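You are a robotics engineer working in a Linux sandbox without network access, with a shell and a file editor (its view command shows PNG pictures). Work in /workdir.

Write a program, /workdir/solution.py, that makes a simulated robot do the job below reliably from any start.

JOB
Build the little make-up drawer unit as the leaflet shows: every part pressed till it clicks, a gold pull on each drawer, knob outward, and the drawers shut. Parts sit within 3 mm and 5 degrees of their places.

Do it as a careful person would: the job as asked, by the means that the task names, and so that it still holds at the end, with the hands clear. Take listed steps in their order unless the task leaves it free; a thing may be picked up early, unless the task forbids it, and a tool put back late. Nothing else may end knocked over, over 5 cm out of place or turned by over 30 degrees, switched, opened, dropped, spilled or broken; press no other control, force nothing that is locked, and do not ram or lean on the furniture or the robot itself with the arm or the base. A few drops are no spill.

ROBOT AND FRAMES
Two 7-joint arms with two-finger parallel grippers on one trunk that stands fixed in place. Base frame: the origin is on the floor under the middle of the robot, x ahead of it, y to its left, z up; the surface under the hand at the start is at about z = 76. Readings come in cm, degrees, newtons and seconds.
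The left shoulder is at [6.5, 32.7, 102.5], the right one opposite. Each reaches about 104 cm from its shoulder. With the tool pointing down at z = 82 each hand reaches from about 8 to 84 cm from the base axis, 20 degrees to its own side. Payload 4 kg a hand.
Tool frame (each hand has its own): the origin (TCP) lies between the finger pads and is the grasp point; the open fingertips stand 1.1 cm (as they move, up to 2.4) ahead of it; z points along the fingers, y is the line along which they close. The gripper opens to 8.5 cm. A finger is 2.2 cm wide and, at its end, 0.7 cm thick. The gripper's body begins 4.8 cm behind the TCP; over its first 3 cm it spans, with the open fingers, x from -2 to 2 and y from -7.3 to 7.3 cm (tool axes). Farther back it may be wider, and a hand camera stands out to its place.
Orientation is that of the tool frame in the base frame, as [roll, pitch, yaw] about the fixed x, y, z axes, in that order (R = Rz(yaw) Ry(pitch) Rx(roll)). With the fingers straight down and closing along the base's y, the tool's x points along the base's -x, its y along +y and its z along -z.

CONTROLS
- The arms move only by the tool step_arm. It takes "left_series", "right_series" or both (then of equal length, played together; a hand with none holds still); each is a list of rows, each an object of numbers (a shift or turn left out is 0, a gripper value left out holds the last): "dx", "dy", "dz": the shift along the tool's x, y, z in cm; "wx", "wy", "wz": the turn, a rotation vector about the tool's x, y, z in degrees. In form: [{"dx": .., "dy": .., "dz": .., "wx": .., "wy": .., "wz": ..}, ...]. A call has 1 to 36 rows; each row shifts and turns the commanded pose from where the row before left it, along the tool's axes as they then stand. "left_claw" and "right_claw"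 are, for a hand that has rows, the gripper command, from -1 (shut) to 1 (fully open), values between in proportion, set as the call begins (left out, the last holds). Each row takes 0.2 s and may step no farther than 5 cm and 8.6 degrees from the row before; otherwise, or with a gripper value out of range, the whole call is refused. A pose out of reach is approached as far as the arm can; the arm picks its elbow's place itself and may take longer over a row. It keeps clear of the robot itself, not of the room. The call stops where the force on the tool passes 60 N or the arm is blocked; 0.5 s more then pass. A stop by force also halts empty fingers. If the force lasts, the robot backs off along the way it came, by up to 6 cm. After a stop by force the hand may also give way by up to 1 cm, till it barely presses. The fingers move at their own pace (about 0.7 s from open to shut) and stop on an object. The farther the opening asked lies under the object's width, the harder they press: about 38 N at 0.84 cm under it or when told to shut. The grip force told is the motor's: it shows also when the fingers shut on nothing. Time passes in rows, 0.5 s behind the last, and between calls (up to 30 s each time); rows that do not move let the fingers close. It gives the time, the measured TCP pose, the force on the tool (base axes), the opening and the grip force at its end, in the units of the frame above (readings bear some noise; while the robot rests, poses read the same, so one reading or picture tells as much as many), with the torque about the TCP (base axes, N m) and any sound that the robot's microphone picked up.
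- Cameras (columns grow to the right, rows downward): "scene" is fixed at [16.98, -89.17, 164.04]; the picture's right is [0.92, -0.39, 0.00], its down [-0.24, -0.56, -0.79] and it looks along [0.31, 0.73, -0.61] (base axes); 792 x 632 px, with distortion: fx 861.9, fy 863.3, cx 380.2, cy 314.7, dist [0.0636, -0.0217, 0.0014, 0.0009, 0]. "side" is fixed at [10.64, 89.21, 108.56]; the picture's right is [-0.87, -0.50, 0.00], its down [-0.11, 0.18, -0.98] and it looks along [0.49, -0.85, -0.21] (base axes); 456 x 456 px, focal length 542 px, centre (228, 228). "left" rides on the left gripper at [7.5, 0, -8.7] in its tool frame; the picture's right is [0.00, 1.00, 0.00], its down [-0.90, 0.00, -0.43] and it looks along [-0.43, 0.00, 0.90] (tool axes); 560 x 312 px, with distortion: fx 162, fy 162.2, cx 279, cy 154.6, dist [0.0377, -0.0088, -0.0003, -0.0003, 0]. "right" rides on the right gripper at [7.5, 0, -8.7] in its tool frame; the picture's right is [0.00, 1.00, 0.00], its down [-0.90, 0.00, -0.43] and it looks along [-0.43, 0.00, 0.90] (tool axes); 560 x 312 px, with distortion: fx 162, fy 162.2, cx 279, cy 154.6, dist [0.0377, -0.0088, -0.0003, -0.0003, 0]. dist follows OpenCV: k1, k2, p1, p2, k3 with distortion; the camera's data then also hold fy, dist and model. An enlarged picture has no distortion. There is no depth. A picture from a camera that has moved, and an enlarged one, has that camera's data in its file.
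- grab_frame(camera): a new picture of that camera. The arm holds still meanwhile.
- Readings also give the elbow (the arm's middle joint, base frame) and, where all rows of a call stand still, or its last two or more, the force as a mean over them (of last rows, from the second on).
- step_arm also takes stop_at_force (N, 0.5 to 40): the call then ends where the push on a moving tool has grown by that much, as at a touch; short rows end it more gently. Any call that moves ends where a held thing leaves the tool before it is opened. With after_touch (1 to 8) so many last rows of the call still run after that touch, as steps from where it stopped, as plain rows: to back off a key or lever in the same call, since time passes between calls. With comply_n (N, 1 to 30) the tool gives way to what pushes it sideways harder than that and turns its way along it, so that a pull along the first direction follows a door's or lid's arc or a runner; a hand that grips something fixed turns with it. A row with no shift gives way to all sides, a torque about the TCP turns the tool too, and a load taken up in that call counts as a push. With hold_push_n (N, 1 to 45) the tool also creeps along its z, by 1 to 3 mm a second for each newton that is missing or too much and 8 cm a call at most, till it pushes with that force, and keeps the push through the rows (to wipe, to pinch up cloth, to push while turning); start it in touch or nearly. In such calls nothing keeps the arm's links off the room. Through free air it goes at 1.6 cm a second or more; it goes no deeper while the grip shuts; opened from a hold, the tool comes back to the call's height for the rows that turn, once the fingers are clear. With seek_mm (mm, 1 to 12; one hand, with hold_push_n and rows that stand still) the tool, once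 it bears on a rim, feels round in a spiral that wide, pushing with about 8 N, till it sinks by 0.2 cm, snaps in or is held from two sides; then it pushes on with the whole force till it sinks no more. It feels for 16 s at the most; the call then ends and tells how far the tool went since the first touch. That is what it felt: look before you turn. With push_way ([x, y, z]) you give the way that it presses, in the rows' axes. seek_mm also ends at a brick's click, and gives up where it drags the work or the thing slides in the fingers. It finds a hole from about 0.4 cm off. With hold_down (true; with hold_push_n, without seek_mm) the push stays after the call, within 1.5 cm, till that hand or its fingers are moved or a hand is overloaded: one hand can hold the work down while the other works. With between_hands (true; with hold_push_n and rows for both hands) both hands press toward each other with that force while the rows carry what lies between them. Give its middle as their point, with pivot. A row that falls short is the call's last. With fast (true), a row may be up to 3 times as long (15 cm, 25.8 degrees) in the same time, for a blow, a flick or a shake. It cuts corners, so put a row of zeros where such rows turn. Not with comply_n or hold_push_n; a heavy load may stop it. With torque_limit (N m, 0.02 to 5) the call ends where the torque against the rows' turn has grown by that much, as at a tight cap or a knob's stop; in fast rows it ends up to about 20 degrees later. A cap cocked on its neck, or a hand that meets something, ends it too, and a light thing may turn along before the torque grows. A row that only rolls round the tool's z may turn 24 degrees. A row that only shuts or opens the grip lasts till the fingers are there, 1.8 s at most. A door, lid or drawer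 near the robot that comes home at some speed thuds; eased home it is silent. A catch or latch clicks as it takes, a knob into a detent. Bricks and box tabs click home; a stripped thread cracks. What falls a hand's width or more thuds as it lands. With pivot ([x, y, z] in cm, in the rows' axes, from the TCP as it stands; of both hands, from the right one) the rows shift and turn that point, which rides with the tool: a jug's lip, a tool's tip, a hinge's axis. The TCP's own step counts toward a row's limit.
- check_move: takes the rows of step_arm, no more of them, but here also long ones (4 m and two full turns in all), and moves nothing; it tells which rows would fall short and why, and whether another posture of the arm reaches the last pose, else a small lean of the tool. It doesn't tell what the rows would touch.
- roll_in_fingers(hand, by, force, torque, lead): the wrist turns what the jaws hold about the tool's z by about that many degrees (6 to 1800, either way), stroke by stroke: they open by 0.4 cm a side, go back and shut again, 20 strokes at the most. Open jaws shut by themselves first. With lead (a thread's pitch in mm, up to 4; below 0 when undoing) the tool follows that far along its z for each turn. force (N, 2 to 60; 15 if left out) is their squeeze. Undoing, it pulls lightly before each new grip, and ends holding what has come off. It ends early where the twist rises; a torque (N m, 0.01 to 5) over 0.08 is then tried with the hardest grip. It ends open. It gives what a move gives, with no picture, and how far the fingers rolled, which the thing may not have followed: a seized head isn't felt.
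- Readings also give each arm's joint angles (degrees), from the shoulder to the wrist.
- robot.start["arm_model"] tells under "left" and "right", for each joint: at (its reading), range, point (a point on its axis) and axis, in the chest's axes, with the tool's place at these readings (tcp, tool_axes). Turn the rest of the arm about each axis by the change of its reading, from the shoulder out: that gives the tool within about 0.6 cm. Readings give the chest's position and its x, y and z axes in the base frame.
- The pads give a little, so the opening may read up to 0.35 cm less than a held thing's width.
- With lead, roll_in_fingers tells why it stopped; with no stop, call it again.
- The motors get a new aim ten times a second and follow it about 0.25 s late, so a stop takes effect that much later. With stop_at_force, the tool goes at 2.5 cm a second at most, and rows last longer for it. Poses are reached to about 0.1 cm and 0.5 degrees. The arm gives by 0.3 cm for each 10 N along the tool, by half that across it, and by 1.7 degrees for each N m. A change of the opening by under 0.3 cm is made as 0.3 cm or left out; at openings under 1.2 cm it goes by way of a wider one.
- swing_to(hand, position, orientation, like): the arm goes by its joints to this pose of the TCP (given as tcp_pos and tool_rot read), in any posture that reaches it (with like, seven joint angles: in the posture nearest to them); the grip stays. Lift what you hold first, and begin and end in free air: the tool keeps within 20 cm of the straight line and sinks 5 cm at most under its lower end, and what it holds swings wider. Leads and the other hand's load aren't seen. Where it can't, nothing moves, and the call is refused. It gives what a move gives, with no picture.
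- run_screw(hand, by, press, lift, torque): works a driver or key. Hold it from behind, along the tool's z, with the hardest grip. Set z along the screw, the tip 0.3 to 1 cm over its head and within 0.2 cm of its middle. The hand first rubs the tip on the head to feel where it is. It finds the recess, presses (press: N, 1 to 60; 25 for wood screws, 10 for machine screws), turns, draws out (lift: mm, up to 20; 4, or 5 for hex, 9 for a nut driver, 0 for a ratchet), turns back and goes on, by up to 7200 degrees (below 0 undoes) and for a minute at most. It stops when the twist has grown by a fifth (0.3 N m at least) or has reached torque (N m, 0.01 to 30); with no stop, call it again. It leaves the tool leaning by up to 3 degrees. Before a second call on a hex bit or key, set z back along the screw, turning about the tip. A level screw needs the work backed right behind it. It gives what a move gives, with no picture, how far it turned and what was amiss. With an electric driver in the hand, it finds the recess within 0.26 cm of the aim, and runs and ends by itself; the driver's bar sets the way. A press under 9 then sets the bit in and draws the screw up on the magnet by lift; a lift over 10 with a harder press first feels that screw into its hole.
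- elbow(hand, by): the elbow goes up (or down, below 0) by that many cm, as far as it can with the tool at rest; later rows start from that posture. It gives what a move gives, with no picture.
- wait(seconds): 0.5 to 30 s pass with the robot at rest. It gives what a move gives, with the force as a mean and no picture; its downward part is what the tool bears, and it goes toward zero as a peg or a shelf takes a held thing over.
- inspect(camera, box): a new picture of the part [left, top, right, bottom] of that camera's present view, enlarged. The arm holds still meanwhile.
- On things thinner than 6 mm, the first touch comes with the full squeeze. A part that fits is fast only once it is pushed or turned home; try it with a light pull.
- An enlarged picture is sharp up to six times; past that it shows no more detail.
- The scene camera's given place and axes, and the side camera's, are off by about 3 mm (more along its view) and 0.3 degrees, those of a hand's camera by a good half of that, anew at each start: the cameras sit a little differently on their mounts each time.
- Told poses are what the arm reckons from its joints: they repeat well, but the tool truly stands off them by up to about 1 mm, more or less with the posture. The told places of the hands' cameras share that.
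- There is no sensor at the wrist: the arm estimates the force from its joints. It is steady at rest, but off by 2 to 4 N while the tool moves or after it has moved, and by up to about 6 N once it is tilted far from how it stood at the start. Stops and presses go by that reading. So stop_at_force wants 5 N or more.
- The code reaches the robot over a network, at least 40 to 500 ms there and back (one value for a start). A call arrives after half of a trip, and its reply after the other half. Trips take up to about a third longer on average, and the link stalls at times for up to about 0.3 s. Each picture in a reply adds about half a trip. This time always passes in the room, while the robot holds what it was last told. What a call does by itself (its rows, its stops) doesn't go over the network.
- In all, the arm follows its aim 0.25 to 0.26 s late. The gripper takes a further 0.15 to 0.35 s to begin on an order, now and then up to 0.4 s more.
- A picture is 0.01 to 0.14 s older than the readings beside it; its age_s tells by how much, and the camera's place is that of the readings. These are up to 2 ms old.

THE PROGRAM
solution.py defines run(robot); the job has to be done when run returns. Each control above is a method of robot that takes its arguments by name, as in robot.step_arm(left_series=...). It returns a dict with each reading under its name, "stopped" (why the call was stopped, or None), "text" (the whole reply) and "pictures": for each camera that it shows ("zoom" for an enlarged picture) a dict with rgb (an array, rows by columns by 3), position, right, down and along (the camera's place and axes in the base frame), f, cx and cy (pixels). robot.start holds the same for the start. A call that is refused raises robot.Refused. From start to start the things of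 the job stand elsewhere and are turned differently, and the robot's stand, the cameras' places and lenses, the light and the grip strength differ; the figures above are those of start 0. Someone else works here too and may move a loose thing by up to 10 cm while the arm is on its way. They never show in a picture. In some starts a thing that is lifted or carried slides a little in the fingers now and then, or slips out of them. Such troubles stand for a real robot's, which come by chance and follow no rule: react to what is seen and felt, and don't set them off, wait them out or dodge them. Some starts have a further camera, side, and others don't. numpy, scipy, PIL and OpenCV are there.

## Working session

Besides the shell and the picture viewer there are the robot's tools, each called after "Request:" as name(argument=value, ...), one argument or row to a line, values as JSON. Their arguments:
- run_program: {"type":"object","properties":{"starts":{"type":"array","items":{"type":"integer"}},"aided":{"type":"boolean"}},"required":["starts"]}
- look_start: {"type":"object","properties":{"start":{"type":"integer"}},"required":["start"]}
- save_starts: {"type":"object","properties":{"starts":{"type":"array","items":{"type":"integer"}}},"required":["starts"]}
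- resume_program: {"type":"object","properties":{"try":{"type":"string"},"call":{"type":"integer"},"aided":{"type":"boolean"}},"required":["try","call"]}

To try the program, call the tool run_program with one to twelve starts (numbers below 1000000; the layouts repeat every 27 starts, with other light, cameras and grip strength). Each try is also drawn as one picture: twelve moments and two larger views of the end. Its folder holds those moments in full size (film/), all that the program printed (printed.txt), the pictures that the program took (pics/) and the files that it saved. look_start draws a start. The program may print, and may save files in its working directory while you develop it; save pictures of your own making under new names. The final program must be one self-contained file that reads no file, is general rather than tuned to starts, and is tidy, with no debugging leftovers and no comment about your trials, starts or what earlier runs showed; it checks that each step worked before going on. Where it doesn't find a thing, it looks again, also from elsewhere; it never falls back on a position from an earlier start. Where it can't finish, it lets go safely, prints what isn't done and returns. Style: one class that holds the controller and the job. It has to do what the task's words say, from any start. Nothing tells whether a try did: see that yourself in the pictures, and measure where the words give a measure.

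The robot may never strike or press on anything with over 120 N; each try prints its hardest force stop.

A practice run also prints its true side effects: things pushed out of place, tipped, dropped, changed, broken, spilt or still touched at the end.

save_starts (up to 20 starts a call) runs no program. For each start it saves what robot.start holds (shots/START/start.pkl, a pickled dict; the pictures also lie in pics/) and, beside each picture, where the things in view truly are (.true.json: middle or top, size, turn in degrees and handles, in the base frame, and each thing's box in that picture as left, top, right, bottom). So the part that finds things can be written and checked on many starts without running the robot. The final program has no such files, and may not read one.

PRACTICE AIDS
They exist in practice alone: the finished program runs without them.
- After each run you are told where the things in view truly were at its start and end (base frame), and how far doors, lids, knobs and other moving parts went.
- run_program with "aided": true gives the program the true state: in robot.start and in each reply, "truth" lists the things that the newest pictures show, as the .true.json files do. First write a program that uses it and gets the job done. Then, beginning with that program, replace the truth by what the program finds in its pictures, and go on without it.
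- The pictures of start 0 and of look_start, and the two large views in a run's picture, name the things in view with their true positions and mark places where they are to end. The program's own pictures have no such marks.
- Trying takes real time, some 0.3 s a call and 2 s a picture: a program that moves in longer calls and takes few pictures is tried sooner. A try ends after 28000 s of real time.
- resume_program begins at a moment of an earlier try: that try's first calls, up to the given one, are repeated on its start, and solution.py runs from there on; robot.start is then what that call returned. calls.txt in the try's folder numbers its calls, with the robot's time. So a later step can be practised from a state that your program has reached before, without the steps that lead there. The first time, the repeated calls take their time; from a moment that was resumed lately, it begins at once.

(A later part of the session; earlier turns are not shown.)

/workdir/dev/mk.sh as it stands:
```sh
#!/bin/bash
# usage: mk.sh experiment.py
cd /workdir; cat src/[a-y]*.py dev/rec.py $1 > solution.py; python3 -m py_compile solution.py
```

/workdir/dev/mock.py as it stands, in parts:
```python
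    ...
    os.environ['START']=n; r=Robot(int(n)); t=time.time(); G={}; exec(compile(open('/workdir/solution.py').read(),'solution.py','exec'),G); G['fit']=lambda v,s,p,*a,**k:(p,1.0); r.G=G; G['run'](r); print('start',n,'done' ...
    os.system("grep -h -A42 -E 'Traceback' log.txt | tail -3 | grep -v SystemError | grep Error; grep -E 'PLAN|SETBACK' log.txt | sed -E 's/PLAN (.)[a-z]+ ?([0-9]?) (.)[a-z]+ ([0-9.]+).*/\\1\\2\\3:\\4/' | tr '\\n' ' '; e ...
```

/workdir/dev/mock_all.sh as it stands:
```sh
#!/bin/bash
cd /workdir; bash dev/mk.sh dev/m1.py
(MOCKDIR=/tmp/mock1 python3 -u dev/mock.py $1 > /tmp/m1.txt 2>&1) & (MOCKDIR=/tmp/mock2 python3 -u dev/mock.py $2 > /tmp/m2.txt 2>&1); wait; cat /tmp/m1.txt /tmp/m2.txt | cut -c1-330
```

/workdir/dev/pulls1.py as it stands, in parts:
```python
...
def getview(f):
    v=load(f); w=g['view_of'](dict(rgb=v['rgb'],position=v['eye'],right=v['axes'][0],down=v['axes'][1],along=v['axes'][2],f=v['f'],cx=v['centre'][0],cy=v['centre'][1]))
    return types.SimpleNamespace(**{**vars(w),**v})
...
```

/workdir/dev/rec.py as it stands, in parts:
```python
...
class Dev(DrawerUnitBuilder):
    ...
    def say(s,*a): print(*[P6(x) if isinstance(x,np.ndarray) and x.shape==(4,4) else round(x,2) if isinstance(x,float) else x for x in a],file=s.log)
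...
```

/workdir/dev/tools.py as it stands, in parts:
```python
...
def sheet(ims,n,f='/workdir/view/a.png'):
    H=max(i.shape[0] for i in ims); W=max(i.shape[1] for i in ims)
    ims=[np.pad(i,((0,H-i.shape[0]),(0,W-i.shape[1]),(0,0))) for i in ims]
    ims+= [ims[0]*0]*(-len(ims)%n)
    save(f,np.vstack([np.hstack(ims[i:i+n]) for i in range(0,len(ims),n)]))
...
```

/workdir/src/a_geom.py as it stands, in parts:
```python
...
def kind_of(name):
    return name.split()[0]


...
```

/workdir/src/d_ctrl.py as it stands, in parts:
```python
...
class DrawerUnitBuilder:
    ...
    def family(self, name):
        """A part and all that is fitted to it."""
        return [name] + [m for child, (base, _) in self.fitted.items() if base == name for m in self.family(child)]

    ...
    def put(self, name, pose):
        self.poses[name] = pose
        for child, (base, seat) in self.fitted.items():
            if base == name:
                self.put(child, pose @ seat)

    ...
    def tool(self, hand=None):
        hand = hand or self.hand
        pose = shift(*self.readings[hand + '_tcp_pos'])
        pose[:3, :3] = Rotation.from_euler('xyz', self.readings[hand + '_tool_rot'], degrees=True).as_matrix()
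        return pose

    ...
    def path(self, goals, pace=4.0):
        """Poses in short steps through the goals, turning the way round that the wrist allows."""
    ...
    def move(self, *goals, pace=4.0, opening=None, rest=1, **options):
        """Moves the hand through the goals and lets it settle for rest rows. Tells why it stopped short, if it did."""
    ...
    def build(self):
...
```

```bash
cd /workdir && cat >> dev/m1.py <<'EOF'
_wr=within_reach; _seen=set()
def within_reach(hand,tool):
    out=_wr(hand,tool); d=np.linalg.norm(out[:3,3]-tool[:3,3])
    if d>0.15:
        f=__import__('sys')._getframe(); names=[]
        while f: names.append(f.f_code.co_name); f=f.f_back
        key=tuple(n for n in names[2:6] if n not in('move','go'))
        if 'travel' not in names and (key,round(d)) not in _seen: _seen.add((key,round(d))); print('DRAWN',key,round(d,2))
    return out
EOF
export OMP_NUM_THREADS=1 OPENBLAS_NUM_THREADS=1; time bash dev/mock_all.sh "0 1 2 3 4 5 6 7 8 9 10 11 12" "13 14 15 16 17 18 19 21 22 23 24 25 26" | cut -c1-250
```

```text
DRAWN ('mount', 'fit_part') 0.36
DRAWN ('mount', 'fit_part') 1.56
start 0 done 422 11.9
s1r:1.39 s2r:0.42 br:3.72 d1l:0.5 p2r:2.74 d1r:1.68 p3l:3.03 d2l:1.58 d3l:0.0 p1l:0.0 d3l:0.28 d3r:1.63 tr:0.63 dr:2.36 
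start 1 done 396 10.1
s1r:1.31 s2r:0.28 br:3.03 d1r:0.0 p3r:1.56 d1r:1.71 p2l:0.53 d2l:1.26 d3l:0.0 p1l:0.0 d3l:2.89 tr:2.56 dr:2.13 
start 2 done 419 13.0
s1r:0.82 s2r:0.28 br:8.32 d1r:0.33 p3r:0.4 p2r:4.84 d1l:2.17 p3l:0.2 d2l:0.98 d3l:0.0 p1l:0.0 d3l:1.63 tr:0.87 dr:1.88 
start 3 done 433 12.2
s1r:0.82 s2r:0.28 br:8.32 d2l:0.78 p3l:1.93 d2l:0.4 d2l:1.02 d1l:0.0 p2l:5.09 d1l:1.14 d3l:0.0 p1l:0.0 d3l:1.72 tr:2.34 dr:1.88 
start 4 done 409 10.2
s1r:0.28 s2r:0.01 br:0.78 d1r:0.0 p3l:0.5 d1r:2.71 p2l:0.5 d2l:1.36 d3l:0.0 p1l:0.0 d3l:0.32 d3l:1.6 tl:0.28 dr:2.23 
start 5 done 441 11.3
s1r:1.27 s2r:0.36 br:7.86 d1r:0.28 p2l:0.6 d1r:2.17 d2l:0.79 p1l:0.5 d2l:0.39 d2l:1.1 d3l:0.21 p3l:1.42 d3l:1.7 tr:5.1 dr:2.54 
start 6 done 416 11.6
s1r:0.28 s2r:0.01 br:0.78 p1r:0.16 p3l:0.55 d2l:1.4 d1l:0.0 p1l:0.0 d1r:1.48 d3l:0.5 p2l:0.0 d3r:1.47 tr:0.09 dr:1.73 
start 7 done 415 10.4
s1r:0.28 s2r:0.01 br:0.78 d1r:0.0 p3l:0.5 d1r:2.72 p2l:0.5 d2l:1.36 d3l:0.0 p1l:0.0 d3l:0.29 d3l:1.6 tl:0.79 dr:2.23 
start 8 done 379 7.0
s1r:0.28 s2r:0.01 br:0.78 d1r:0.02 p1r:0.74 d1l:1.67 p3l:0.16 d2r:1.48 p2l:1.0 d3r:1.48 tr:0.09 dr:1.73 
start 9 done 393 8.4
s1r:0.82 s2r:0.28 br:8.32 p3l:0.7 d2l:0.98 d1l:0.0 p2l:0.36 d1l:1.1 d3l:0.11 p1l:0.0 d3l:1.59 tr:1.01 dr:1.88 
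start 10 done 414 13.2
s1r:0.51 s2r:0.28 br:2.58 p3r:0.16 p2l:0.5 d3l:1.24 d2l:0.0 p3l:0.0 d2l:1.83 d1l:0.0 p1l:0.0 d1r:1.47 tr:0.42 dr:1.68 
posture! left 299 [ 48.  11. -78.]
start 11 done 458 16.7
s1r:0.51 s2r:0.28 br:2.58 p3l:1.54 d2l:1.1 d1l:0.04 p1l:0.0 d1r:2.22 d3l:0.5 p2l:1.99 p2l:6.02 p2l:0.06 d3l:0.29 d3l:1.31 tr:0.82 dr:1.68 
start 12 done 433 13.3
s1r:1.39 s2r:0.42 br:3.72 d1r:0.19 p3l:0.5 d1l:0.99 p1l:0.0 d2l:1.58 d3l:0.08 p2r:5.02 p2l:0.5 d3l:3.01 tl:0.28 dr:2.86 
start 13 done 415 10.3
s1r:0.28 s2r:0.01 br:0.78 p2l:1.23 d2l:1.4 d1l:0.04 p3l:0.0 d1r:2.58 d3l:0.5 p1l:0.0 d3l:0.32 d3l:1.6 tl:0.38 dr:2.23 
start 14 done 403 10.6
s1r:0.28 s2r:0.19 br:2.03 d1r:0.0 p3r:0.0 d1r:1.71 p1l:0.61 d3l:1.23 d2l:0.41 p2l:1.6 d2l:1.24 tr:0.78 dr:1.56 
start 15 done 431 12.5
s1r:0.51 s2r:0.28 br:2.58 d1r:0.38 p1l:0.55 p3l:0.0 d1l:1.71 p1l:0.0 d2l:1.09 d3l:0.0 p2l:1.91 d3l:0.31 d3l:1.31 tr:0.78 dr:1.68 
posture! right 303 [48. 11. 41.]
start 16 done 452 18.6
s1r:0.28 s2r:0.19 br:2.03 d1r:0.02 tr:0.04 p3l:1.26 d1l:0.97 p1l:0.0 d2l:0.99 d3l:0.09 p2r:5.74 p2l:0.5 d3l:1.35 tr:0.78 dr:1.56 
start 17 done 412 11.7
s1r:0.28 s2r:0.19 br:2.03 d1r:0.0 p3l:0.57 d1l:1.03 d2l:0.08 p2l:0.02 d2l:1.19 d3l:0.06 p1l:1.91 d3l:1.31 tr:1.07 dr:1.56 
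start 18 done 390 8.0
s1r:0.28 s2r:0.01 br:0.78 d1r:0.0 p3l:0.5 d1r:2.47 p2l:0.93 d2l:1.36 p1l:1.65 d3r:1.48 tr:1.11 dr:1.73 
start 19 done 416 12.4
s1r:0.28 s2r:0.27 br:2.2 d1r:0.2 p3l:0.8 p2l:0.74 d1l:0.97 p1l:0.0 d2l:1.03 d3l:0.0 p3l:0.0 d3l:1.64 tr:0.98 dr:1.58 
DRAWN ('mount', 'fit_part') 0.69
start 21 done 393 9.5
s1r:1.44 s2r:0.64 br:8.38 p3l:0.5 d2l:1.33 d1l:0.0 p1l:0.12 d1l:1.32 d3l:0.17 p2l:0.43 d3l:3.71 tl:0.72 dr:3.28 
start 22 done 422 11.7
s1r:0.82 s2r:0.28 br:8.32 d1l:0.5 p1l:0.0 p3l:0.74 d1r:2.17 p1l:0.7 d2l:0.98 d3l:0.22 p2l:0.95 d3l:2.17 tr:3.83 dr:1.88 
start 23 done 424 11.8
s1r:0.28 s2r:0.27 br:2.2 d1r:0.2 p2l:1.26 p3l:0.5 d1l:0.97 p1l:0.0 d2l:1.03 d3l:0.0 p2l:0.56 d3l:0.28 d3l:1.15 tr:0.81 dr:1.58 
start 24 done 468 22.3
s1r:0.28 s2r:0.0 br:0.55 d1r:0.0 p3r:0.6 p1l:0.84 d1r:2.49 p3l:0.5 d2l:1.37 d3l:0.0 p2l:1.4 p2r:9.36 p2l:0.54 d3l:1.75 tr:0.78 dr:1.32 
start 25 done 408 11.1
s1r:0.28 s2r:0.19 br:2.03 d1r:0.03 p3l:0.5 d1l:0.98 p1l:0.0 d2l:0.99 d3l:0.04 p2l:0.71 d3r:2.32 tr:0.37 dr:1.56 
start 26 done 388 10.6
s1r:1.27 s2r:0.36 br:7.86 p1l:2.17 d3l:1.18 d1l:0.0 p2l:0.0 d1l:1.99 p3l:2.01 p3l:0.01 d2l:1.04 tr:1.64 dr:2.54 
real	2m41.823s
user	4m58.381s
sys	0m4.797s
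```

```bash
cd /workdir && cat > dev/drop2.py <<'EOF'

class Dropper(Dev):
    drops={}
    def go(s,*goals,**o):
        k=s.load and kind_of(s.load)
        if k in s.drops and o.get('pace')==2.0 and (len(goals)>2 or k=='back'):
            s.drops[k]-=1
            if s.drops[k]<0:
                poses=s.path(goals,2.0); n=max(3,min(len(poses)-2,int((1+s.drops.pop(k))*len(poses))))
                s.move(*poses[1:n],pace=2.01,rest=0); s.say('DROP',s.load,len(s.family(s.load)),s.poses[s.load])
                name=s.load; s.load=None
                s.move(*poses[n:n+4],pace=2.01,opening=s.width+1.0,rest=1)
                s.put(name,s.tool()@s.grip); s.subject=name
                raise RuntimeError('induced slip')
        return super().go(*goals,**o)
Dev=Dropper
def main(b):
    rng=np.random.default_rng(int(abs(b.readings['right_tcp_pos'][0]*1000+b.readings['left_tcp_pos'][1]*100+b.robot.start['pictures']['left']['f']*1e3)))
    b.drops={'drawer':rng.integers(4)+rng.uniform(.2,.9),'pull':rng.integers(3)+rng.uniform(.2,.9)}
    if rng.random()<0.5: b.drops['back']=rng.integers(2)+rng.uniform(.3,.9)
    b.say('DROPS',b.drops)
    b.tag='cal'; b.build(); b.tag='end'
    b.say('DONE',_tm.process_time())
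EOF
bash dev/mk.sh dev/drop2.py
```

```text
(no output)
```

Request:
run_program(
  starts=[76,74,56,57,59,63,66,75],
  aided=true,
)

```text
start 76: the program ran to its end; ended at 1290 s after 641 calls; force stops 0; side effects: none; picture: runs/025_start76/film.png
truly, at the start (base frame, cm): pink drawer middle [60.1, 10.5, 78.4], turned -90.0 degrees; pink drawer middle [72.9, 10.5, 78.4], turned -90.0 degrees; pink drawer middle [71.9, 26.9, 78.4], turned 157.0 degrees; ribbed side panel middle [72.7, -37.4, 83.0], turned -90.0 degrees; ribbed side panel middle [72.7, -42.9, 83.0], turned -90.0 degrees; plain back panel middle [74.3, -26.5, 83.0], turned -90.0 degrees; cream top tray middle [62.2, -25.4, 79.5], turned 67.0 degrees; divider middle [60.3, -40.5, 78.6], turned -90.0 degrees; gold drawer pull middle [61.4, 1.0, 77.7], turned 30.0 degrees; gold drawer pull middle [61.9, 26.5, 77.7], turned 0.0 degrees; gold drawer pull middle [61.7, -7.7, 77.7], turned -44.0 degrees; drawer kit board middle [66.5, -7.0, 77.2], turned -90.0 degrees; cream plinth middle [72.6, -7.0, 77.7], turned -90.0 degrees
truly, at the end (base frame, cm): pink drawer middle [60.1, 10.5, 78.4], turned -90.0 degrees; pink drawer middle [72.9, 10.5, 78.4], turned -90.0 degrees; pink drawer middle [71.9, 26.9, 78.4], turned 157.0 degrees; ribbed side panel middle [71.8, -1.3, 83.6], turned -90.0 degrees; ribbed side panel middle [71.8, -12.8, 83.6], turned -90.0 degrees; plain back panel middle [78.0, -13.6, 81.9], turned -90.0 degrees; cream top tray middle [62.2, -25.4, 79.5], turned 67.0 degrees; divider middle [60.3, -40.5, 78.6], turned -90.0 degrees; gold drawer pull middle [61.4, 1.1, 77.7], turned 30.0 degrees; gold drawer pull middle [61.9, 26.5, 77.7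], turned 0.0 degrees; gold drawer pull middle [61.7, -7.7, 77.7], turned -44.0 degrees
Stopped: a back is not to be found. Not done: back panel, bottom drawer, middle drawer, top drawer, top tray, divider, shutting the drawers

start 74: the program ran to its end; ended at 738 s after 360 calls; force stops 0; side effects: none; picture: runs/025_start74/film.png
truly, at the start (base frame, cm): pink drawer middle [58.5, 10.6, 78.4], turned -15.0 degrees; pink drawer middle [72.9, 15.5, 78.4], turned -90.0 degrees; pink drawer middle [72.9, 30.0, 78.4], turned -90.0 degrees; ribbed side panel middle [72.7, -32.4, 83.0], turned -90.0 degrees; ribbed side panel middle [72.7, -37.9, 83.0], turned -90.0 degrees; plain back panel middle [74.3, -21.5, 83.0], turned -90.0 degrees; cream top tray middle [61.1, -21.5, 79.5], turned -90.0 degrees; divider middle [60.3, -35.5, 78.6], turned -90.0 degrees; gold drawer pull middle [54.5, 32.0, 77.7], turned 49.0 degrees; gold drawer pull middle [65.2, 35.2, 77.7], turned -52.0 degrees; gold drawer pull middle [61.6, 25.2, 77.7], turned -114.0 degrees; drawer kit board middle [66.5, -2.0, 77.2], turned -90.0 degrees; cream plinth middle [72.6, -2.0, 77.7], turned -90.0 degrees
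truly, at the end (base frame, cm): pink drawer middle [60.6, 13.1, 78.4], turned 1.0 degrees; pink drawer middle [72.9, 15.5, 78.4], turned -90.0 degrees; pink drawer middle [72.9, 30.0, 78.4], turned -90.0 degrees; ribbed side panel middle [71.7, 3.9, 83.6], turned -89.0 degrees; ribbed side panel middle [71.8, -7.6, 83.6], turned -89.0 degrees; plain back panel middle [72.4, -20.8, 80.1], turned -89.0 degrees; cream top tray middle [61.1, -21.5, 79.5], turned -90.0 degrees; divider middle [60.3, -35.5, 78.6], turned -90.0 degrees; gold drawer pull middle [54.5, 32.0, 77.7], turned 49.0 degrees; gold drawer pull middle [65.2, 35.2, 77.7], turned -52.0 degrees; gold drawer pull middle [61.6, 25.2, 77.7], turned -114.0 degrees
Stopped: the back cannot be taken. Not done: back panel, bottom drawer, middle drawer, top drawer, top tray, divider, shutting the drawers

start 56: the program ran to its end; ended at 1574 s after 657 calls; force stops 0; side effects: none; picture: runs/025_start56/film.png
truly, at the start (base frame, cm): pink drawer middle [60.1, 10.5, 78.4], turned -90.0 degrees; pink drawer middle [72.9, 10.5, 78.4], turned -90.0 degrees; pink drawer middle [69.4, 28.0, 78.4], turned -118.0 degrees; ribbed side panel middle [72.7, -37.4, 83.0], turned -90.0 degrees; ribbed side panel middle [72.7, -42.9, 83.0], turned -90.0 degrees; plain back panel middle [74.3, -26.5, 83.0], turned -90.0 degrees; cream top tray middle [61.1, -26.5, 79.5], turned -90.0 degrees; divider middle [60.3, -40.5, 78.6], turned -90.0 degrees; gold drawer pull middle [55.2, 31.1, 77.7], turned 12.0 degrees; gold drawer pull middle [63.8, -2.2, 77.7], turned 68.0 degrees; gold drawer pull middle [57.3, -1.7, 77.7], turned 136.0 degrees; drawer kit board middle [66.5, -7.0, 77.2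], turned -90.0 degrees; cream plinth middle [72.6, -7.0, 77.7], turned -90.0 degrees
truly, at the end (base frame, cm): pink drawer middle [60.1, 10.5, 78.4], turned -90.0 degrees; pink drawer middle [72.9, 10.5, 78.4], turned -90.0 degrees; pink drawer middle [69.4, 28.0, 78.4], turned -118.0 degrees; ribbed side panel middle [71.8, -1.2, 83.6], turned -91.0 degrees; ribbed side panel middle [71.6, -12.7, 83.6], turned -90.0 degrees; plain back panel middle [82.2, -9.7, 81.3], turned -90.0 degrees; cream top tray middle [60.6, -26.4, 79.5], turned -90.0 degrees; divider middle [60.3, -40.5, 78.6], turned -90.0 degrees; gold drawer pull middle [55.2, 31.1, 77.7], turned 12.0 degrees; gold drawer pull middle [62.2, -5.4, 77.7], turned 90.0 degrees; gold drawer pull middle [57.3, -1.7, 77.7], turned 136.0 degrees
Stopped: the fingers missed the back. Not done: back panel, bottom drawer, middle drawer, top drawer, top tray, divider, shutting the drawers

start 57: the program ran to its end; ended at 1212 s after 624 calls; force stops 0; side effects: none; picture: runs/025_start57/film.png
truly, at the start (base frame, cm): pink drawer middle [59.4, 15.1, 78.4], turned 21.0 degrees; pink drawer middle [72.9, 10.5, 78.4], turned -90.0 degrees; pink drawer middle [73.4, 33.3, 78.4], turned -67.0 degrees; ribbed side panel middle [72.7, -37.3, 83.0], turned -90.0 degrees; ribbed side panel middle [72.7, -42.8, 83.0], turned -90.0 degrees; plain back panel middle [74.3, -26.5, 83.0], turned -90.0 degrees; cream top tray middle [62.8, -25.5, 79.5], turned 163.0 degrees; divider middle [60.3, -40.5, 78.6], turned -90.0 degrees; gold drawer pull middle [62.7, 30.7, 77.7], turned -113.0 degrees; gold drawer pull middle [64.5, 3.2, 77.7], turned 48.0 degrees; gold drawer pull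 middle [53.4, -2.1, 77.4], turned -131.0 degrees; drawer kit board middle [66.5, -7.0, 77.2], turned -90.0 degrees; cream plinth middle [72.6, -7.0, 77.7], turned -90.0 degrees
truly, at the end (base frame, cm): pink drawer middle [72.6, -6.9, 87.0], turned -89.0 degrees; pink drawer middle [72.6, -6.9, 83.5], turned -89.0 degrees; pink drawer middle [72.5, -6.9, 80.0], turned -90.0 degrees; ribbed side panel middle [72.3, -1.1, 83.6], turned -89.0 degrees; ribbed side panel middle [72.4, -12.6, 83.6], turned -89.0 degrees; plain back panel middle [77.5, -6.8, 83.6], turned -89.0 degrees; cream top tray middle [73.0, -6.9, 91.3], turned -89.0 degrees; divider middle [73.0, -6.9, 91.8], turned -89.0 degrees; gold drawer pull middle [67.4, -6.9, 84.2], turned -89.0 degrees; gold drawer pull middle [67.4, -6.9, 87.7], turned -89.0 degrees; gold drawer pull middle [67.4, -6.9, 80.7], turned -90.0 degrees

start 59: the program ran to its end; ended at 1389 s after 699 calls; force stops 0; side effects: none; picture: runs/025_start59/film.png
truly, at the start (base frame, cm): pink drawer middle [56.6, 6.3, 78.4], turned 83.0 degrees; pink drawer middle [70.4, 13.9, 78.4], turned 11.0 degrees; pink drawer middle [69.8, 36.2, 78.4], turned 114.0 degrees; ribbed side panel middle [72.7, -32.4, 83.0], turned -90.0 degrees; ribbed side panel middle [72.7, -37.9, 83.0], turned -90.0 degrees; plain back panel middle [74.3, -21.5, 83.0], turned -90.0 degrees; cream top tray middle [60.9, -18.0, 79.5], turned 81.0 degrees; divider middle [60.3, -35.5, 78.6], turned -90.0 degrees; gold drawer pull middle [55.0, 30.1, 77.7], turned 104.0 degrees; gold drawer pull middle [61.2, 15.7, 77.7], turned -15.0 degrees; gold drawer pull middle [52.7, 37.1, 77.2], turned 103.0 degrees; drawer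 kit board middle [66.5, -2.0, 77.2], turned -90.0 degrees; cream plinth middle [72.6, -2.0, 77.7], turned -90.0 degrees
truly, at the end (base frame, cm): pink drawer middle [58.2, 3.5, 78.4], turned 35.0 degrees; pink drawer middle [70.4, 13.9, 78.4], turned 11.0 degrees; pink drawer middle [69.8, 36.2, 78.4], turned 114.0 degrees; ribbed side panel middle [71.9, 3.8, 83.6], turned -90.0 degrees; ribbed side panel middle [71.8, -7.7, 83.6], turned -90.0 degrees; plain back panel middle [77.6, -9.8, 82.9], turned -99.0 degrees; cream top tray middle [60.6, -18.4, 79.5], turned 180.0 degrees; divider middle [60.3, -35.5, 78.6], turned -90.0 degrees; gold drawer pull middle [55.0, 30.1, 77.7], turned 104.0 degrees; gold drawer pull middle [61.3, 15.7, 77.7], turned -15.0 degrees; gold drawer pull middle [52.7, 37.1, 77.2], turned 102.0 degrees
Stopped: a back is not to be found. Not done: back panel, bottom drawer, middle drawer, top drawer, top tray, divider, shutting the drawers

start 63: the program ran to its end; ended at 1255 s after 513 calls; force stops 0; side effects: none; picture: runs/025_start63/film.png
truly, at the start (base frame, cm): pink drawer middle [56.8, 17.6, 78.4], turned -96.0 degrees; pink drawer middle [72.9, 10.5, 78.4], turned -90.0 degrees; pink drawer middle [75.0, 26.6, 78.4], turned -123.0 degrees; ribbed side panel middle [72.7, -37.4, 83.0], turned -90.0 degrees; ribbed side panel middle [72.7, -42.9, 83.0], turned -90.0 degrees; plain back panel middle [74.3, -26.5, 83.0], turned -90.0 degrees; cream top tray middle [59.7, -27.8, 79.5], turned 18.0 degrees; divider middle [60.3, -40.5, 78.6], turned -90.0 degrees; gold drawer pull middle [59.6, 32.1, 77.7], turned 88.0 degrees; gold drawer pull middle [54.2, 27.0, 77.7], turned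 153.0 degrees; gold drawer pull middle [55.4, -0.2, 77.7], turned -32.0 degrees; drawer kit board middle [66.5, -7.0, 77.2], turned -90.0 degrees; cream plinth middle [72.6, -7.0, 77.7], turned -90.0 degrees
truly, at the end (base frame, cm): pink drawer middle [56.8, 17.6, 78.4], turned -96.0 degrees; pink drawer middle [72.9, 10.5, 78.4], turned -90.0 degrees; pink drawer middle [75.0, 26.6, 78.4], turned -123.0 degrees; ribbed side panel middle [71.5, -0.8, 83.6], turned -89.0 degrees; ribbed side panel middle [71.7, -12.3, 83.6], turned -89.0 degrees; plain back panel middle [76.8, -6.5, 83.6], turned -89.0 degrees; cream top tray middle [59.7, -27.8, 79.5], turned 18.0 degrees; divider middle [60.3, -40.5, 78.6], turned -90.0 degrees; gold drawer pull middle [59.6, 32.1, 77.7], turned 88.0 degrees; gold drawer pull middle [54.2, 27.1, 77.7], turned 153.0 degrees; gold drawer pull middle [67.6, 10.5, 80.2], turned -90.0 degrees
Stopped: the right hand was stopped on its way (out of reach). Not done: bottom drawer, middle drawer, top drawer, top tray, divider, shutting the drawers

start 66: the program ran to its end; ended at 1335 s after 642 calls; force stops 0; side effects: none; picture: runs/025_start66/film.png
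truly, at the start (base frame, cm): pink drawer middle [53.5, 15.0, 78.4], turned 177.0 degrees; pink drawer middle [67.9, 25.5, 78.4], turned -90.0 degrees; pink drawer middle [68.9, 42.8, 78.4], turned 93.0 degrees; ribbed side panel middle [67.7, -22.4, 83.0], turned -90.0 degrees; ribbed side panel middle [67.7, -27.9, 83.0], turned -90.0 degrees; plain back panel middle [69.3, -11.5, 83.0], turned -90.0 degrees; cream top tray middle [55.4, -15.9, 79.5], turned -95.0 degrees; divider middle [55.3, -25.5, 78.6], turned -90.0 degrees; gold drawer pull middle [49.5, 38.4, 77.7], turned -19.0 degrees; gold drawer pull middle [47.1, 29.2, 77.2], turned 110.0 degrees; gold drawer pull middle [58.7, 36.4, 77.7], turned 154.0 degrees; drawer kit board middle [61.5, 8.0, 77.2], turned -90.0 degrees
truly, at the end (base frame, cm): pink drawer middle [53.5, 15.0, 78.4], turned 177.0 degrees; pink drawer middle [67.9, 25.5, 78.4], turned -90.0 degrees; pink drawer middle [68.9, 42.8, 78.4], turned 93.0 degrees; ribbed side panel middle [66.8, 13.6, 83.6], turned -90.0 degrees; ribbed side panel middle [66.9, 2.1, 83.6], turned -90.0 degrees; plain back panel middle [72.6, 2.2, 82.9], turned -91.0 degrees; cream top tray middle [55.4, -15.9, 79.5], turned -95.0 degrees; divider middle [55.3, -25.5, 78.6], turned -90.0 degrees; gold drawer pull middle [49.5, 38.4, 77.7], turned -19.0 degrees; gold drawer pull middle [47.1, 29.2, 77.2], turned 110.0 degrees; gold drawer pull middle [58.7, 36.5, 77.7], turned 154.0 degrees
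Stopped: a back is not to be found. Not done: back panel, bottom drawer, middle drawer, top drawer, top tray, divider, shutting the drawers

start 75: the program ran to its end; ended at 1255 s after 641 calls; force stops 0; side effects: none; picture: runs/025_start75/film.png
truly, at the start (base frame, cm): pink drawer middle [57.1, 21.9, 78.4], turned -83.0 degrees; pink drawer middle [72.9, 20.5, 78.4], turned -90.0 degrees; pink drawer middle [70.5, 35.7, 78.4], turned 86.0 degrees; ribbed side panel middle [72.7, -27.4, 83.0], turned -90.0 degrees; ribbed side panel middle [72.7, -32.9, 83.0], turned -90.0 degrees; plain back panel middle [74.3, -16.5, 83.0], turned -90.0 degrees; cream top tray middle [61.1, -16.5, 79.5], turned -90.0 degrees; divider middle [60.3, -30.5, 78.6], turned -90.0 degrees; gold drawer pull middle [56.7, 39.2, 77.7], turned -157.0 degrees; gold drawer pull middle [62.0, 40.7, 77.7], turned -85.0 degrees; gold drawer pull middle [57.6, 5.6, 77.7], turned 56.0 degrees; drawer kit board middle [66.5, 3.0, 77.2], turned -90.0 degrees
truly, at the end (base frame, cm): pink drawer middle [57.1, 21.9, 78.4], turned -83.0 degrees; pink drawer middle [72.9, 20.5, 78.4], turned -90.0 degrees; pink drawer middle [70.5, 35.7, 78.4], turned 86.0 degrees; ribbed side panel middle [71.8, 9.1, 83.6], turned -90.0 degrees; ribbed side panel middle [71.9, -2.4, 83.6], turned -90.0 degrees; plain back panel middle [78.1, -7.8, 81.9], turned -90.0 degrees; cream top tray middle [60.6, -16.4, 79.5], turned -90.0 degrees; divider middle [60.3, -30.5, 78.6], turned -90.0 degrees; gold drawer pull middle [56.7, 39.2, 77.7], turned -157.0 degrees; gold drawer pull middle [62.0, 40.7, 77.7], turned -85.0 degrees; gold drawer pull middle [62.2, 1.6, 77.7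], turned 0.0 degrees
Stopped: a back is not to be found. Not done: back panel, bottom drawer, middle drawer, top drawer, top tray, divider, shutting the drawers
```

```bash
cd /workdir && for s in 57 63 76 59 66 75 56 74; do echo "== $s"; grep -E '^(DROP|SETBACK|examined back|PLAN back|lost back)' runs/025_start$s/log.txt | sed -E 's/ +/ /g' | cut -c1-130 | head -$([ $s = 57 -o $s = 63 ] && echo 16 || echo 8); done
```

```text
== 57
DROPS {'drawer': np.float64(1.606643400820468), 'pull': np.float64(2.7383605080577853)}
PLAN back right 7.86 0.9 [ -0. -1.89 12.54 -104.09 104.09 37.89]
DROP drawer 1 2 [59.56 12.37 81.44 0.16 0.15 -0.29]
SETBACK induced slip
DROP pull 2 1 [ 62.24 12.07 82.73 -12.56 -10.88 38.59]
SETBACK induced slip
== 63
DROPS {'drawer': np.float64(1.5505665090751306), 'pull': np.float64(0.8500771882003535)}
PLAN back right 8.14 0.9 [ -0. -0.06 12.38 -97.52 -97.52 -45.48]
DROP pull 2 1 [66.29 9.26 82.05 -0.07 0.2 6.7 ]
SETBACK induced slip
SETBACK the pull cannot be taken
SETBACK a pull is not to be found
SETBACK the pull is not where it was
SETBACK a pull is not to be found
SETBACK the pull is not where it was
SETBACK the pull cannot be taken
SETBACK the pull is not where it was
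SETBACK the pull is not where it was
SETBACK the right hand was stopped on its way (out of reach)
== 76
DROPS {'drawer': np.float64(1.4615638212568831), 'pull': np.float64(0.4616284755462824), 'back': np.float64(1.4737113107509652)}
PLAN back right 8.24 0.9 [ -0. -0.06 12.38 -97.52 97.52 45.48]
DROP back 1 [ 79.47 -15.98 81.53 -0.19 -10.03 0.07]
SETBACK induced slip
examined back [ 85.94 -65.01 75.92 41.87 9.96 -89.12] [ 84.53 -65.15 75.07 30.1 19.88 -87.19] 0.44653365
examined back [ 74.29 -26.5 76.66 -0. 0. 0.13] [ 74.56 -26.19 75.91 1.34 0.3 0.6 ] 0.27818012
examined back [ 81.14 17.07 72.26 51.96 -37.05 90.03] [ 81.05 16.48 72.99 56.32 -44.47 89.75] 0.08645113
examined back [ 74.29 -26.5 76.66 -0. 0. 0.13] [ 73.26 -26.78 76.3 -1.24 6.14 -0.41] 0.2717047
== 59
DROPS {'drawer': np.float64(0.558021345146328), 'pull': np.float64(1.7176623752051987), 'back': np.float64(1.414261264387656)}
SETBACK the side slipped out of the fingers
SETBACK the side slipped out of the fingers
PLAN back right 7.6 0.9 [ -0. -1.06 12.38 -97.52 97.52 45.48]
DROP back 1 [ 79.25 -12.96 81.62 -0.44 -9.89 -0.56]
SETBACK induced slip
examined back [ 82.89 -57.45 79.92 59.21 -48.5 57.83] [ 83.28 -58.44 82.56 73.58 -58.24 59.61] 0.536178
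DROP drawer 3 1 [ 58.71 3.32 81.74 1.33 3.88 128.56]
== 66
DROPS {'drawer': np.float64(1.8415234608921909), 'pull': np.float64(1.2747305463157572), 'back': np.float64(1.5605892827939987)}
PLAN back right 3.61 0.9 [ -0. -1.89 12.54 -104.09 104.09 37.89]
DROP back 1 [ 74.32 0.87 81.34 0.17 -10. 0.26]
SETBACK induced slip
examined back [ 63.93 45.35 68.69 44.93 30.29 134.08] [ 64.47 44.32 69.89 53.96 41.99 128.62] 0.17400995
examined back [ 69.36 -11.38 76.9 0. -0. 0.32] [ 68.48 -10.66 78.33 -0.53 4.86 0.04] 0.29148906
examined back [ 41.46 20.2 66.59 -1.94 41.89 -25.73] [ 41.05 20.06 67.07 -5.35 33.78 -21.75] 0.291562
examined back [ 69.36 -11.38 76.9 0. -0. 0.32] [ 68.31 -11.85 77.94 -1.59 5.8 -0.67] 0.2875532
== 75
DROPS {'drawer': np.float64(0.49225732987903836), 'pull': np.float64(2.7361322057072712), 'back': np.float64(1.33254419850478)}
PLAN back right 8.55 0.9 [ -0. -1.2 12.15 -90.73 90.73 52.38]
DROP back 1 [ 79.43 -7.46 81.53 -0.03 -10.19 0.43]
SETBACK induced slip
examined back [ 87.45 -52.76 72.32 39.29 10.14 -89.73] [ 87.4 -53.14 73.33 41.4 9.22 -85. ] 0.22968152
examined back [ 74.47 -16.39 76.75 -0. 0. 0.05] [ 75.13 -16.43 77.6 0.69 -2.79 0.46] 0.27832755
examined back [ 80.67 23.77 66.93 -18.88 61.7 129.75] [ 80.42 23.8 67.38 -8.38 62.92 133.4 ] 0.050324436
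examined back [ 74.47 -16.39 76.75 -0. 0. 0.05] [ 73.98 -16.96 77.59 -3.03 2.61 -0.94] 0.3893232
== 56
DROPS {'drawer': np.float64(3.2125232964203825), 'pull': np.float64(1.799806981385062), 'back': np.float64(1.6199428242767193)}
SETBACK the side slipped out of the fingers
PLAN back right 7.3 0.9 [ -0. -0.89 12.54 -104.09 104.09 37.89]
DROP back 1 [ 79.01 -14.08 81.42 0.05 -9.93 -0.76]
SETBACK induced slip
examined back [ 86.44 -63.7 74.59 50.84 30.53 -90.22] [ 84.61 -64.64 74.22 31.67 27.55 -98.22] 0.27523488
examined back [ 74.31 -26.33 76.65 0. -0. 0. ] [ 74.14 -26.27 76.94 1.73 4.35 0.55] 0.24622089
examined back [ 55.4 -20.3 65.08 3.33 31.06 -73.87] [ 54.94 -21.68 65.37 -11.6 32.45 -76.62] 0.13312545
== 74
DROPS {'drawer': np.float64(2.8132736308617003), 'pull': np.float64(0.8402209945860688), 'back': np.float64(0.31773100224253387)}
PLAN back right 7.98 0.9 [ -0. -1.06 12.38 -97.52 97.52 45.48]
DROP back 1 [ 74.41 -21.54 82.45 0.05 -0.77 0.78]
SETBACK induced slip
examined back [ 78.27 -20.19 78.44 106.35 4.79 -144.75] [ 78. -20.58 77.59 99.39 1.33 -149.26] 0.87240124
SETBACK the back cannot be taken
SETBACK the back cannot be taken
DROP drawer 3 1 [60.62 13.1 78.98 -0.16 0.01 90. ]
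```

```bash
cd /workdir && cat > /tmp/q.py <<'EOF'
exec(open('dev/pulls1.py').read().split("cases=[]")[0])
ims=[]
for s in (76,59,66,75,56,74):
    d=f'runs/025_start{s}'; L=open(d+'/log.txt').read().split('induced slip')[1]
    idx=[int(x) for x in re.findall(r'view (\d+)',L)[:4]]
    V=[getview(f'{d}/v{i:03d}.pkl') for i in idx]
    t=[t for v in V for t in v.truth if 'back' in t['name']]; print(s,idx,t[-1]['centre'],t[-1]['yaw'],t[-1]['tilt'],V[0].poses['board'][:2,3].round(1))
    ims+=[V[0].rgb[:,100:460],V[2].rgb[:,100:460]] 
sheet(ims,4)
EOF
python3 /tmp/q.py
```

```text
76 [51, 52, 53, 54] [78.0, -13.6, 81.9] -90.0 14 [66.4 -7. ]
59 [67, 68, 69, 70] [77.5, -9.8, 82.9] -99.0 12 [66.5 -2. ]
66 [51, 52, 53, 54] [72.6, 2.2, 82.9] -91.0 9 [61.5  8.1]
75 [51, 52, 53, 54] [78.1, -7.8, 81.9] -90.0 14 [66.7  3.1]
56 [60, 61, 62, 63] [82.2, -9.7, 81.3] -90.0 30 [66.5 -6.8]
74 [51, 52, 53, 54] [72.3, -20.8, 80.1] -89.0 68 [66.5 -1.9]
```

View /workdir/view/a.png

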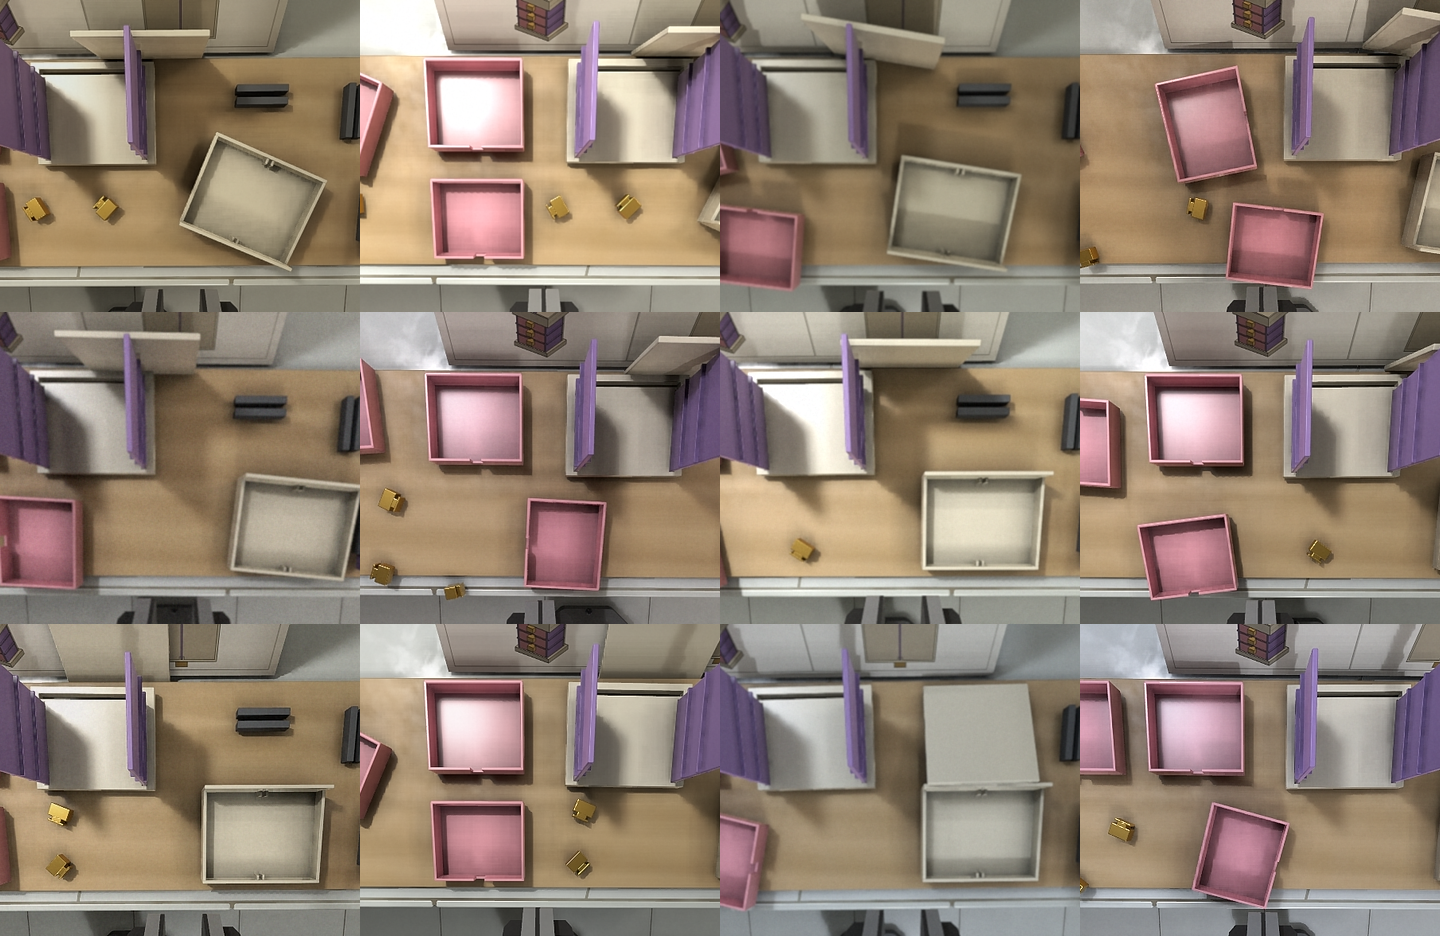

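```bash
cd /workdir && cat > /tmp/q.py <<'EOF'
import glob,re,numpy as np
n=0
for f in sorted(glob.glob('runs/01[5-9]_*/log.txt')+glob.glob('runs/02[0-5]_*/log.txt')):
    plan=None;grip=None;picks=0
    for l in open(f):
        if l.startswith('PLAN'): plan=l.split()[1]
        m=re.match(r"  #\d+ . t=([\d.]+) n=(\d+) (.*?) ?p=\[(.*?)\]",l)
        if m:
            t=float(m[1]); p=np.array(m[4].split(','),float)
            if m[2]=='5' and "claw': -1.0" in m[3]: grip=t,p; picks+=1
            if 'left the tool' in l and grip: print(f[5:-8],plan,'pick',picks,'dt',round(t-grip[0],1),'dz',round(p[2]-grip[1][2],1),'dxy',round(np.linalg.norm((p-grip[1])[:2]),1))
EOF
python3 /tmp/q.py
```

```text
016_start2 divider pick 17 dt 1.6 dz 2.6 dxy 0.0
016_start21 pull pick 10 dt 5.5 dz 6.0 dxy 37.2
016_start4 side pick 2 dt 1.6 dz 2.6 dxy 0.1
016_start7 pull pick 9 dt 5.4 dz 6.1 dxy 31.5
016_start8 drawer pick 8 dt 4.6 dz 16.1 dxy 13.2
017_start24 back pick 4 dt 1.5 dz 2.6 dxy 0.0
017_start24 drawer pick 12 dt 3.7 dz 2.4 dxy 5.4
017_start4 drawer pick 8 dt 1.5 dz 1.9 dxy 0.0
017_start7 drawer pick 14 dt 5.2 dz 9.9 dxy 13.4
018_start29 side pick 2 dt 4.4 dz 5.6 dxy 13.8
018_start31 side pick 2 dt 2.0 dz 2.6 dxy 0.1
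019_start12 tray pick 14 dt 1.8 dz 3.5 dxy 0.0
019_start15 side pick 3 dt 3.8 dz 8.6 dxy 4.9
019_start15 drawer pick 6 dt 5.0 dz 4.5 dxy 4.1
019_start15 pull pick 15 dt 6.5 dz 4.0 dxy 6.7
019_start24 back pick 4 dt 3.6 dz 10.6 dxy 2.5
019_start24 drawer pick 9 dt 3.6 dz 10.3 dxy 0.0
019_start6 drawer pick 14 dt 3.7 dz 8.6 dxy 0.4
019_start8 side pick 2 dt 3.3 dz 5.6 dxy 4.5
021_start27 divider pick 1 dt 12.7 dz -0.8 dxy 0.1
021_start27 divider pick 3 dt 13.7 dz -0.8 dxy 0.1
021_start27 divider pick 5 dt 0.0 dz 0.0 dxy 0.0
021_start27 divider pick 5 dt 0.9 dz 1.1 dxy 0.1
021_start27 divider pick 6 dt 12.7 dz -1.2 dxy 6.0
021_start27 divider pick 8 dt 1.0 dz 0.9 dxy 0.1
022_start27 divider pick 5 dt 11.6 dz -0.7 dxy 2.8
022_start27 divider pick 8 dt 1.0 dz 0.5 dxy 0.1
022_start27 divider pick 9 dt 12.2 dz -0.5 dxy 0.1
022_start27 divider pick 12 dt 12.4 dz -0.7 dxy 3.0
022_start27 divider pick 14 dt 11.8 dz -0.6 dxy 2.9
022_start27 divider pick 17 dt 1.1 dz 0.5 dxy 0.1
022_start27 divider pick 18 dt 13.3 dz -0.6 dxy 0.2
022_start27 divider pick 19 dt 12.9 dz -0.0 dxy 0.2
022_start27 divider pick 23 dt 11.5 dz -0.7 dxy 2.9
022_start27 divider pick 26 dt 1.0 dz 0.6 dxy 0.1
023_start29 drawer pick 18 dt 12.4 dz 11.4 dxy 49.3
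023_start32 side pick 3 dt 3.1 dz 7.1 dxy 3.1
023_start37 divider pick 10 dt 49.7 dz -1.9 dxy 20.1
023_start39 side pick 4 dt 4.0 dz 15.9 dxy 2.7
024_start74 pull pick 11 dt 5.1 dz 2.3 dxy 10.3
024_start79 side pick 2 dt 1.3 dz 2.8 dxy 0.1
024_start8 side pick 3 dt 5.4 dz 6.6 dxy 16.6
025_start56 side pick 2 dt 7.2 dz 5.6 dxy 28.8
025_start59 side pick 3 dt 1.8 dz 2.7 dxy 0.0
025_start59 side pick 4 dt 3.1 dz 6.6 dxy 3.5
```

```bash
cd /workdir && d=runs/025_start63; n=$(grep -n 'DROP pull' $d/log.txt | cut -d: -f1); sed -n "$n,\$p" $d/log.txt | grep -E '^(DROP|SETBACK|examined|PLAN|lost|measure (pull|drawer))' | sed -E 's/ +/ /g' | cut -c1-140 | head -50; cat > /tmp/q.py <<'EOF'
exec(open('dev/pulls1.py').read().split("cases=[]")[0])
ims=[]
d=f'runs/025_start63'; L=open(d+'/log.txt').read().split('induced slip')[1]
idx=[int(x) for x in re.findall(r'view (\d+)',L)[:8]]
V=[getview(f'{d}/v{i:03d}.pkl') for i in idx]
t=[t for v in V for t in v.truth if 'pull' in t['name'] and abs(t['centre'][1]-10)<4]; print(t[0],t[-1])
sheet([V[k].rgb for k in (0,1,4,5)],2)
EOF
python3 /tmp/q.py
```

```text
DROP pull 2 1 [66.29 9.26 82.05 -0.07 0.2 6.7 ]
SETBACK induced slip
examined pull 2 [67.4 10.8 77.55 0. 0. 0. ] [67.45 10.96 77.72 2.47 78.89 3.22] 0.47762597
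examined pull 2 [ 67. -17.4 77.55 0. 0. 0. ] [ 67.34 -18.05 77.84 -91.17 50.3 92.63] 0.060410928
examined pull 2 [63.8 -5.8 77.55 0. 0. 0. ] [ 63.27 -5.68 77.83 -105.48 37.77 104.43] 0.19215447
examined pull 2 [ 66.6 -36.8 77.55 0. 0. 0. ] [ 66.68 -36.87 77.8 -104.23 39.41 101.97] 0.047858622
examined pull 2 [67.6 10.4 77.55 0. 0. 0. ] [67.53 10.8 77.82 3.48 81.72 0.59] 0.53373253
SETBACK the pull cannot be taken
examined pull 2 [67.4 11. 77.55 0. 0. 0. ] [67.44 10.7 78.02 5.04 82.05 5.68] 0.46663785
examined pull 2 [ 67.2 -17.2 77.55 0. 0. 0. ] [ 67.37 -17.6 77.83 -31.07 85.8 31.08] 0.06477487
examined pull 2 [63.8 -5.8 77.55 0. 0. 0. ] [ 63.47 -5.56 77.81 -102.41 39.79 103.56] 0.22012633
examined pull 2 [ 66.6 -36.8 77.55 0. 0. 0. ] [ 66.14 -36.66 77.81 -1.72 89.84 1.15] 0.04350198
examined pull 2 [67.6 10.4 77.55 0. 0. 0. ] [ 67.49 10.64 77.82 -1.25 -101.35 -0.52] 0.43995717
examined pull 2 [ 67.2 -17.2 77.55 0. 0. 0. ] [ 67.04 -17.02 77.8 1.58 89.95 -1.19] 0.070093155
examined pull 2 [63.8 -5.8 77.55 0. 0. 0. ] [63.85 -5.72 77.83 0.17 89.59 -1.81] 0.07096208
examined pull 2 [ 66.6 -35. 77.55 0. 0. 0. ] [ 65.98 -34.59 77.81 2.49 89.37 -3.04] 0.046801228
examined pull 2 [67.6 10.2 77.55 0. 0. 0. ] [ 67.86 10.57 77.72 -124.87 -1.2 127.5 ] 0.4370753
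examined pull 2 [ 67.2 -17.8 77.55 0. 0. 0. ] [ 66.89 -18.15 77.82 -76.62 63.61 76.74] 0.03268553
examined pull 2 [ 71.6 -17.8 77.55 0. 0. 0. ] [ 71.39 -18.24 77.81 -76.01 64.49 76.11] 0.06379583
examined pull 2 [63.8 -5.6 77.55 0. 0. 0. ] [ 63.35 -5.1 77.79 -96.11 45.56 97.34] 0.14406125
SETBACK a pull is not to be found
examined pull 2 [67.4 10.8 77.55 0. 0. 0. ] [67.46 10.92 77.76 1.41 79.42 1.83] 0.5424419
PLAN pull 2 left 4.32 0.55 [-2.56 0. -1.71 0. 45. 0. ]
measure pull 2 1 [ 0.01 0.2 0.01 -0.08 0.02 -0.07] 0.3355652
SETBACK the pull is not where it was
examined pull 2 [67.4 11. 77.55 0. 0. 0. ] [ 67.45 10.56 77.71 0.36 -100.76 -0.75] 0.45866564
examined pull 2 [ 67.2 -17.4 77.55 0. 0. 0. ] [ 67.05 -17.37 77.84 -16.74 89.8 17.2 ] 0.060213823
examined pull 2 [63.8 -5.6 77.55 0. 0. 0. ] [ 63.34 -5.63 77.82 -101.95 39.58 102.3 ] 0.13104638
examined pull 2 [ 60.8 -35.2 77.55 0. 0. 0. ] [ 60.34 -34.6 77.8 -79.09 58.58 84.39] 0.36395404
examined pull 2 [67.6 10.4 77.55 0. 0. 0. ] [67.48 10.79 77.89 3.43 78.56 -0.71] 0.50589883
examined pull 2 [ 67.2 -17.4 77.55 0. 0. 0. ] [ 66.9 -17.49 77.84 3.26 89.26 -1.72] 0.074758455
examined pull 2 [64. -5.6 77.55 0. 0. 0. ] [65.43 -5.47 77.97 -1.34 90.09 0.35] 0.14056073
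examined pull 2 [ 66.4 -36. 77.55 0. 0. 0. ] [ 66.14 -36.36 77.82 -0.35 89.9 0.43] 0.04180964
examined pull 2 [67.6 10.2 77.55 0. 0. 0. ] [67.87 10.56 77.72 0.73 89.51 2.91] 0.44569182
examined pull 2 [ 67.2 -17.6 77.55 0. 0. 0. ] [ 67.1 -17.54 77.81 -76.44 64.44 76.46] 0.0619436
examined pull 2 [ 71.4 -18. 77.55 0. 0. 0. ] [ 71.63 -17.86 77.85 -106.71 35.06 106.59] 0.101118706
examined pull 2 [63.8 -5.6 77.55 0. 0. 0. ] [ 63.68 -5.07 77.83 -107.36 38.95 101.85] 0.19965975
SETBACK a pull is not to be found
examined pull 2 [67.4 11. 77.55 0. 0. 0. ] [67.46 10.94 77.69 1.5 78.61 1.31] 0.62765133
PLAN pull 2 right 4.82 0.9 [ -2.56 -0. -1.71 -68.88 0. -166.3 ]
measure pull 2 1 [ 0.59 -0.23 0.04 0.02 0.04 -0. ] 0.41869727
SETBACK the pull is not where it was
examined pull 2 [67.4 11. 77.55 0. 0. 0. ] [67.51 10.94 77.73 2.43 82.14 3.49] 0.6045025
SETBACK the pull cannot be taken
examined pull 2 [67.4 10.8 77.55 0. 0. 0. ] [67.46 10.94 77.75 2.29 78.81 2.18] 0.6321396
PLAN pull 2 right 4.91 0.9 [ -2.56 -0. -1.71 -68.88 0. -166.3 ]
measure pull 2 1 [ 0.54 -0.5 0.04 0.05 0.02 -0.1 ] 0.3290944
SETBACK the pull is not where it was
examined pull 2 [67.4 10.8 77.55 0. 0. 0. ] [67.44 10.74 77.89 1.19 79.21 1.86] 0.39200106
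examined pull 2 [ 67.2 -17.6 77.55 0. 0. 0. ] [ 67.67 -17.77 77.84 -14.5 88.8 13.86] 0.06281593
{'name': 'gold drawer pull', 'centre': [67.6, 10.5, 80.2], 'size': [2.4, 2.2, 1.6], 'yaw': -90.0, 'tilt': 21, 'foot_top_z': [79.0, 81.4]} {'name': 'gold drawer pull', 'centre': [67.6, 10.5, 80.2], 'size': [2.4, 2.2, 1.6], 'yaw': -90.0, 'tilt': 21, 'foot_top_z': [79.0, 81.4]}
```

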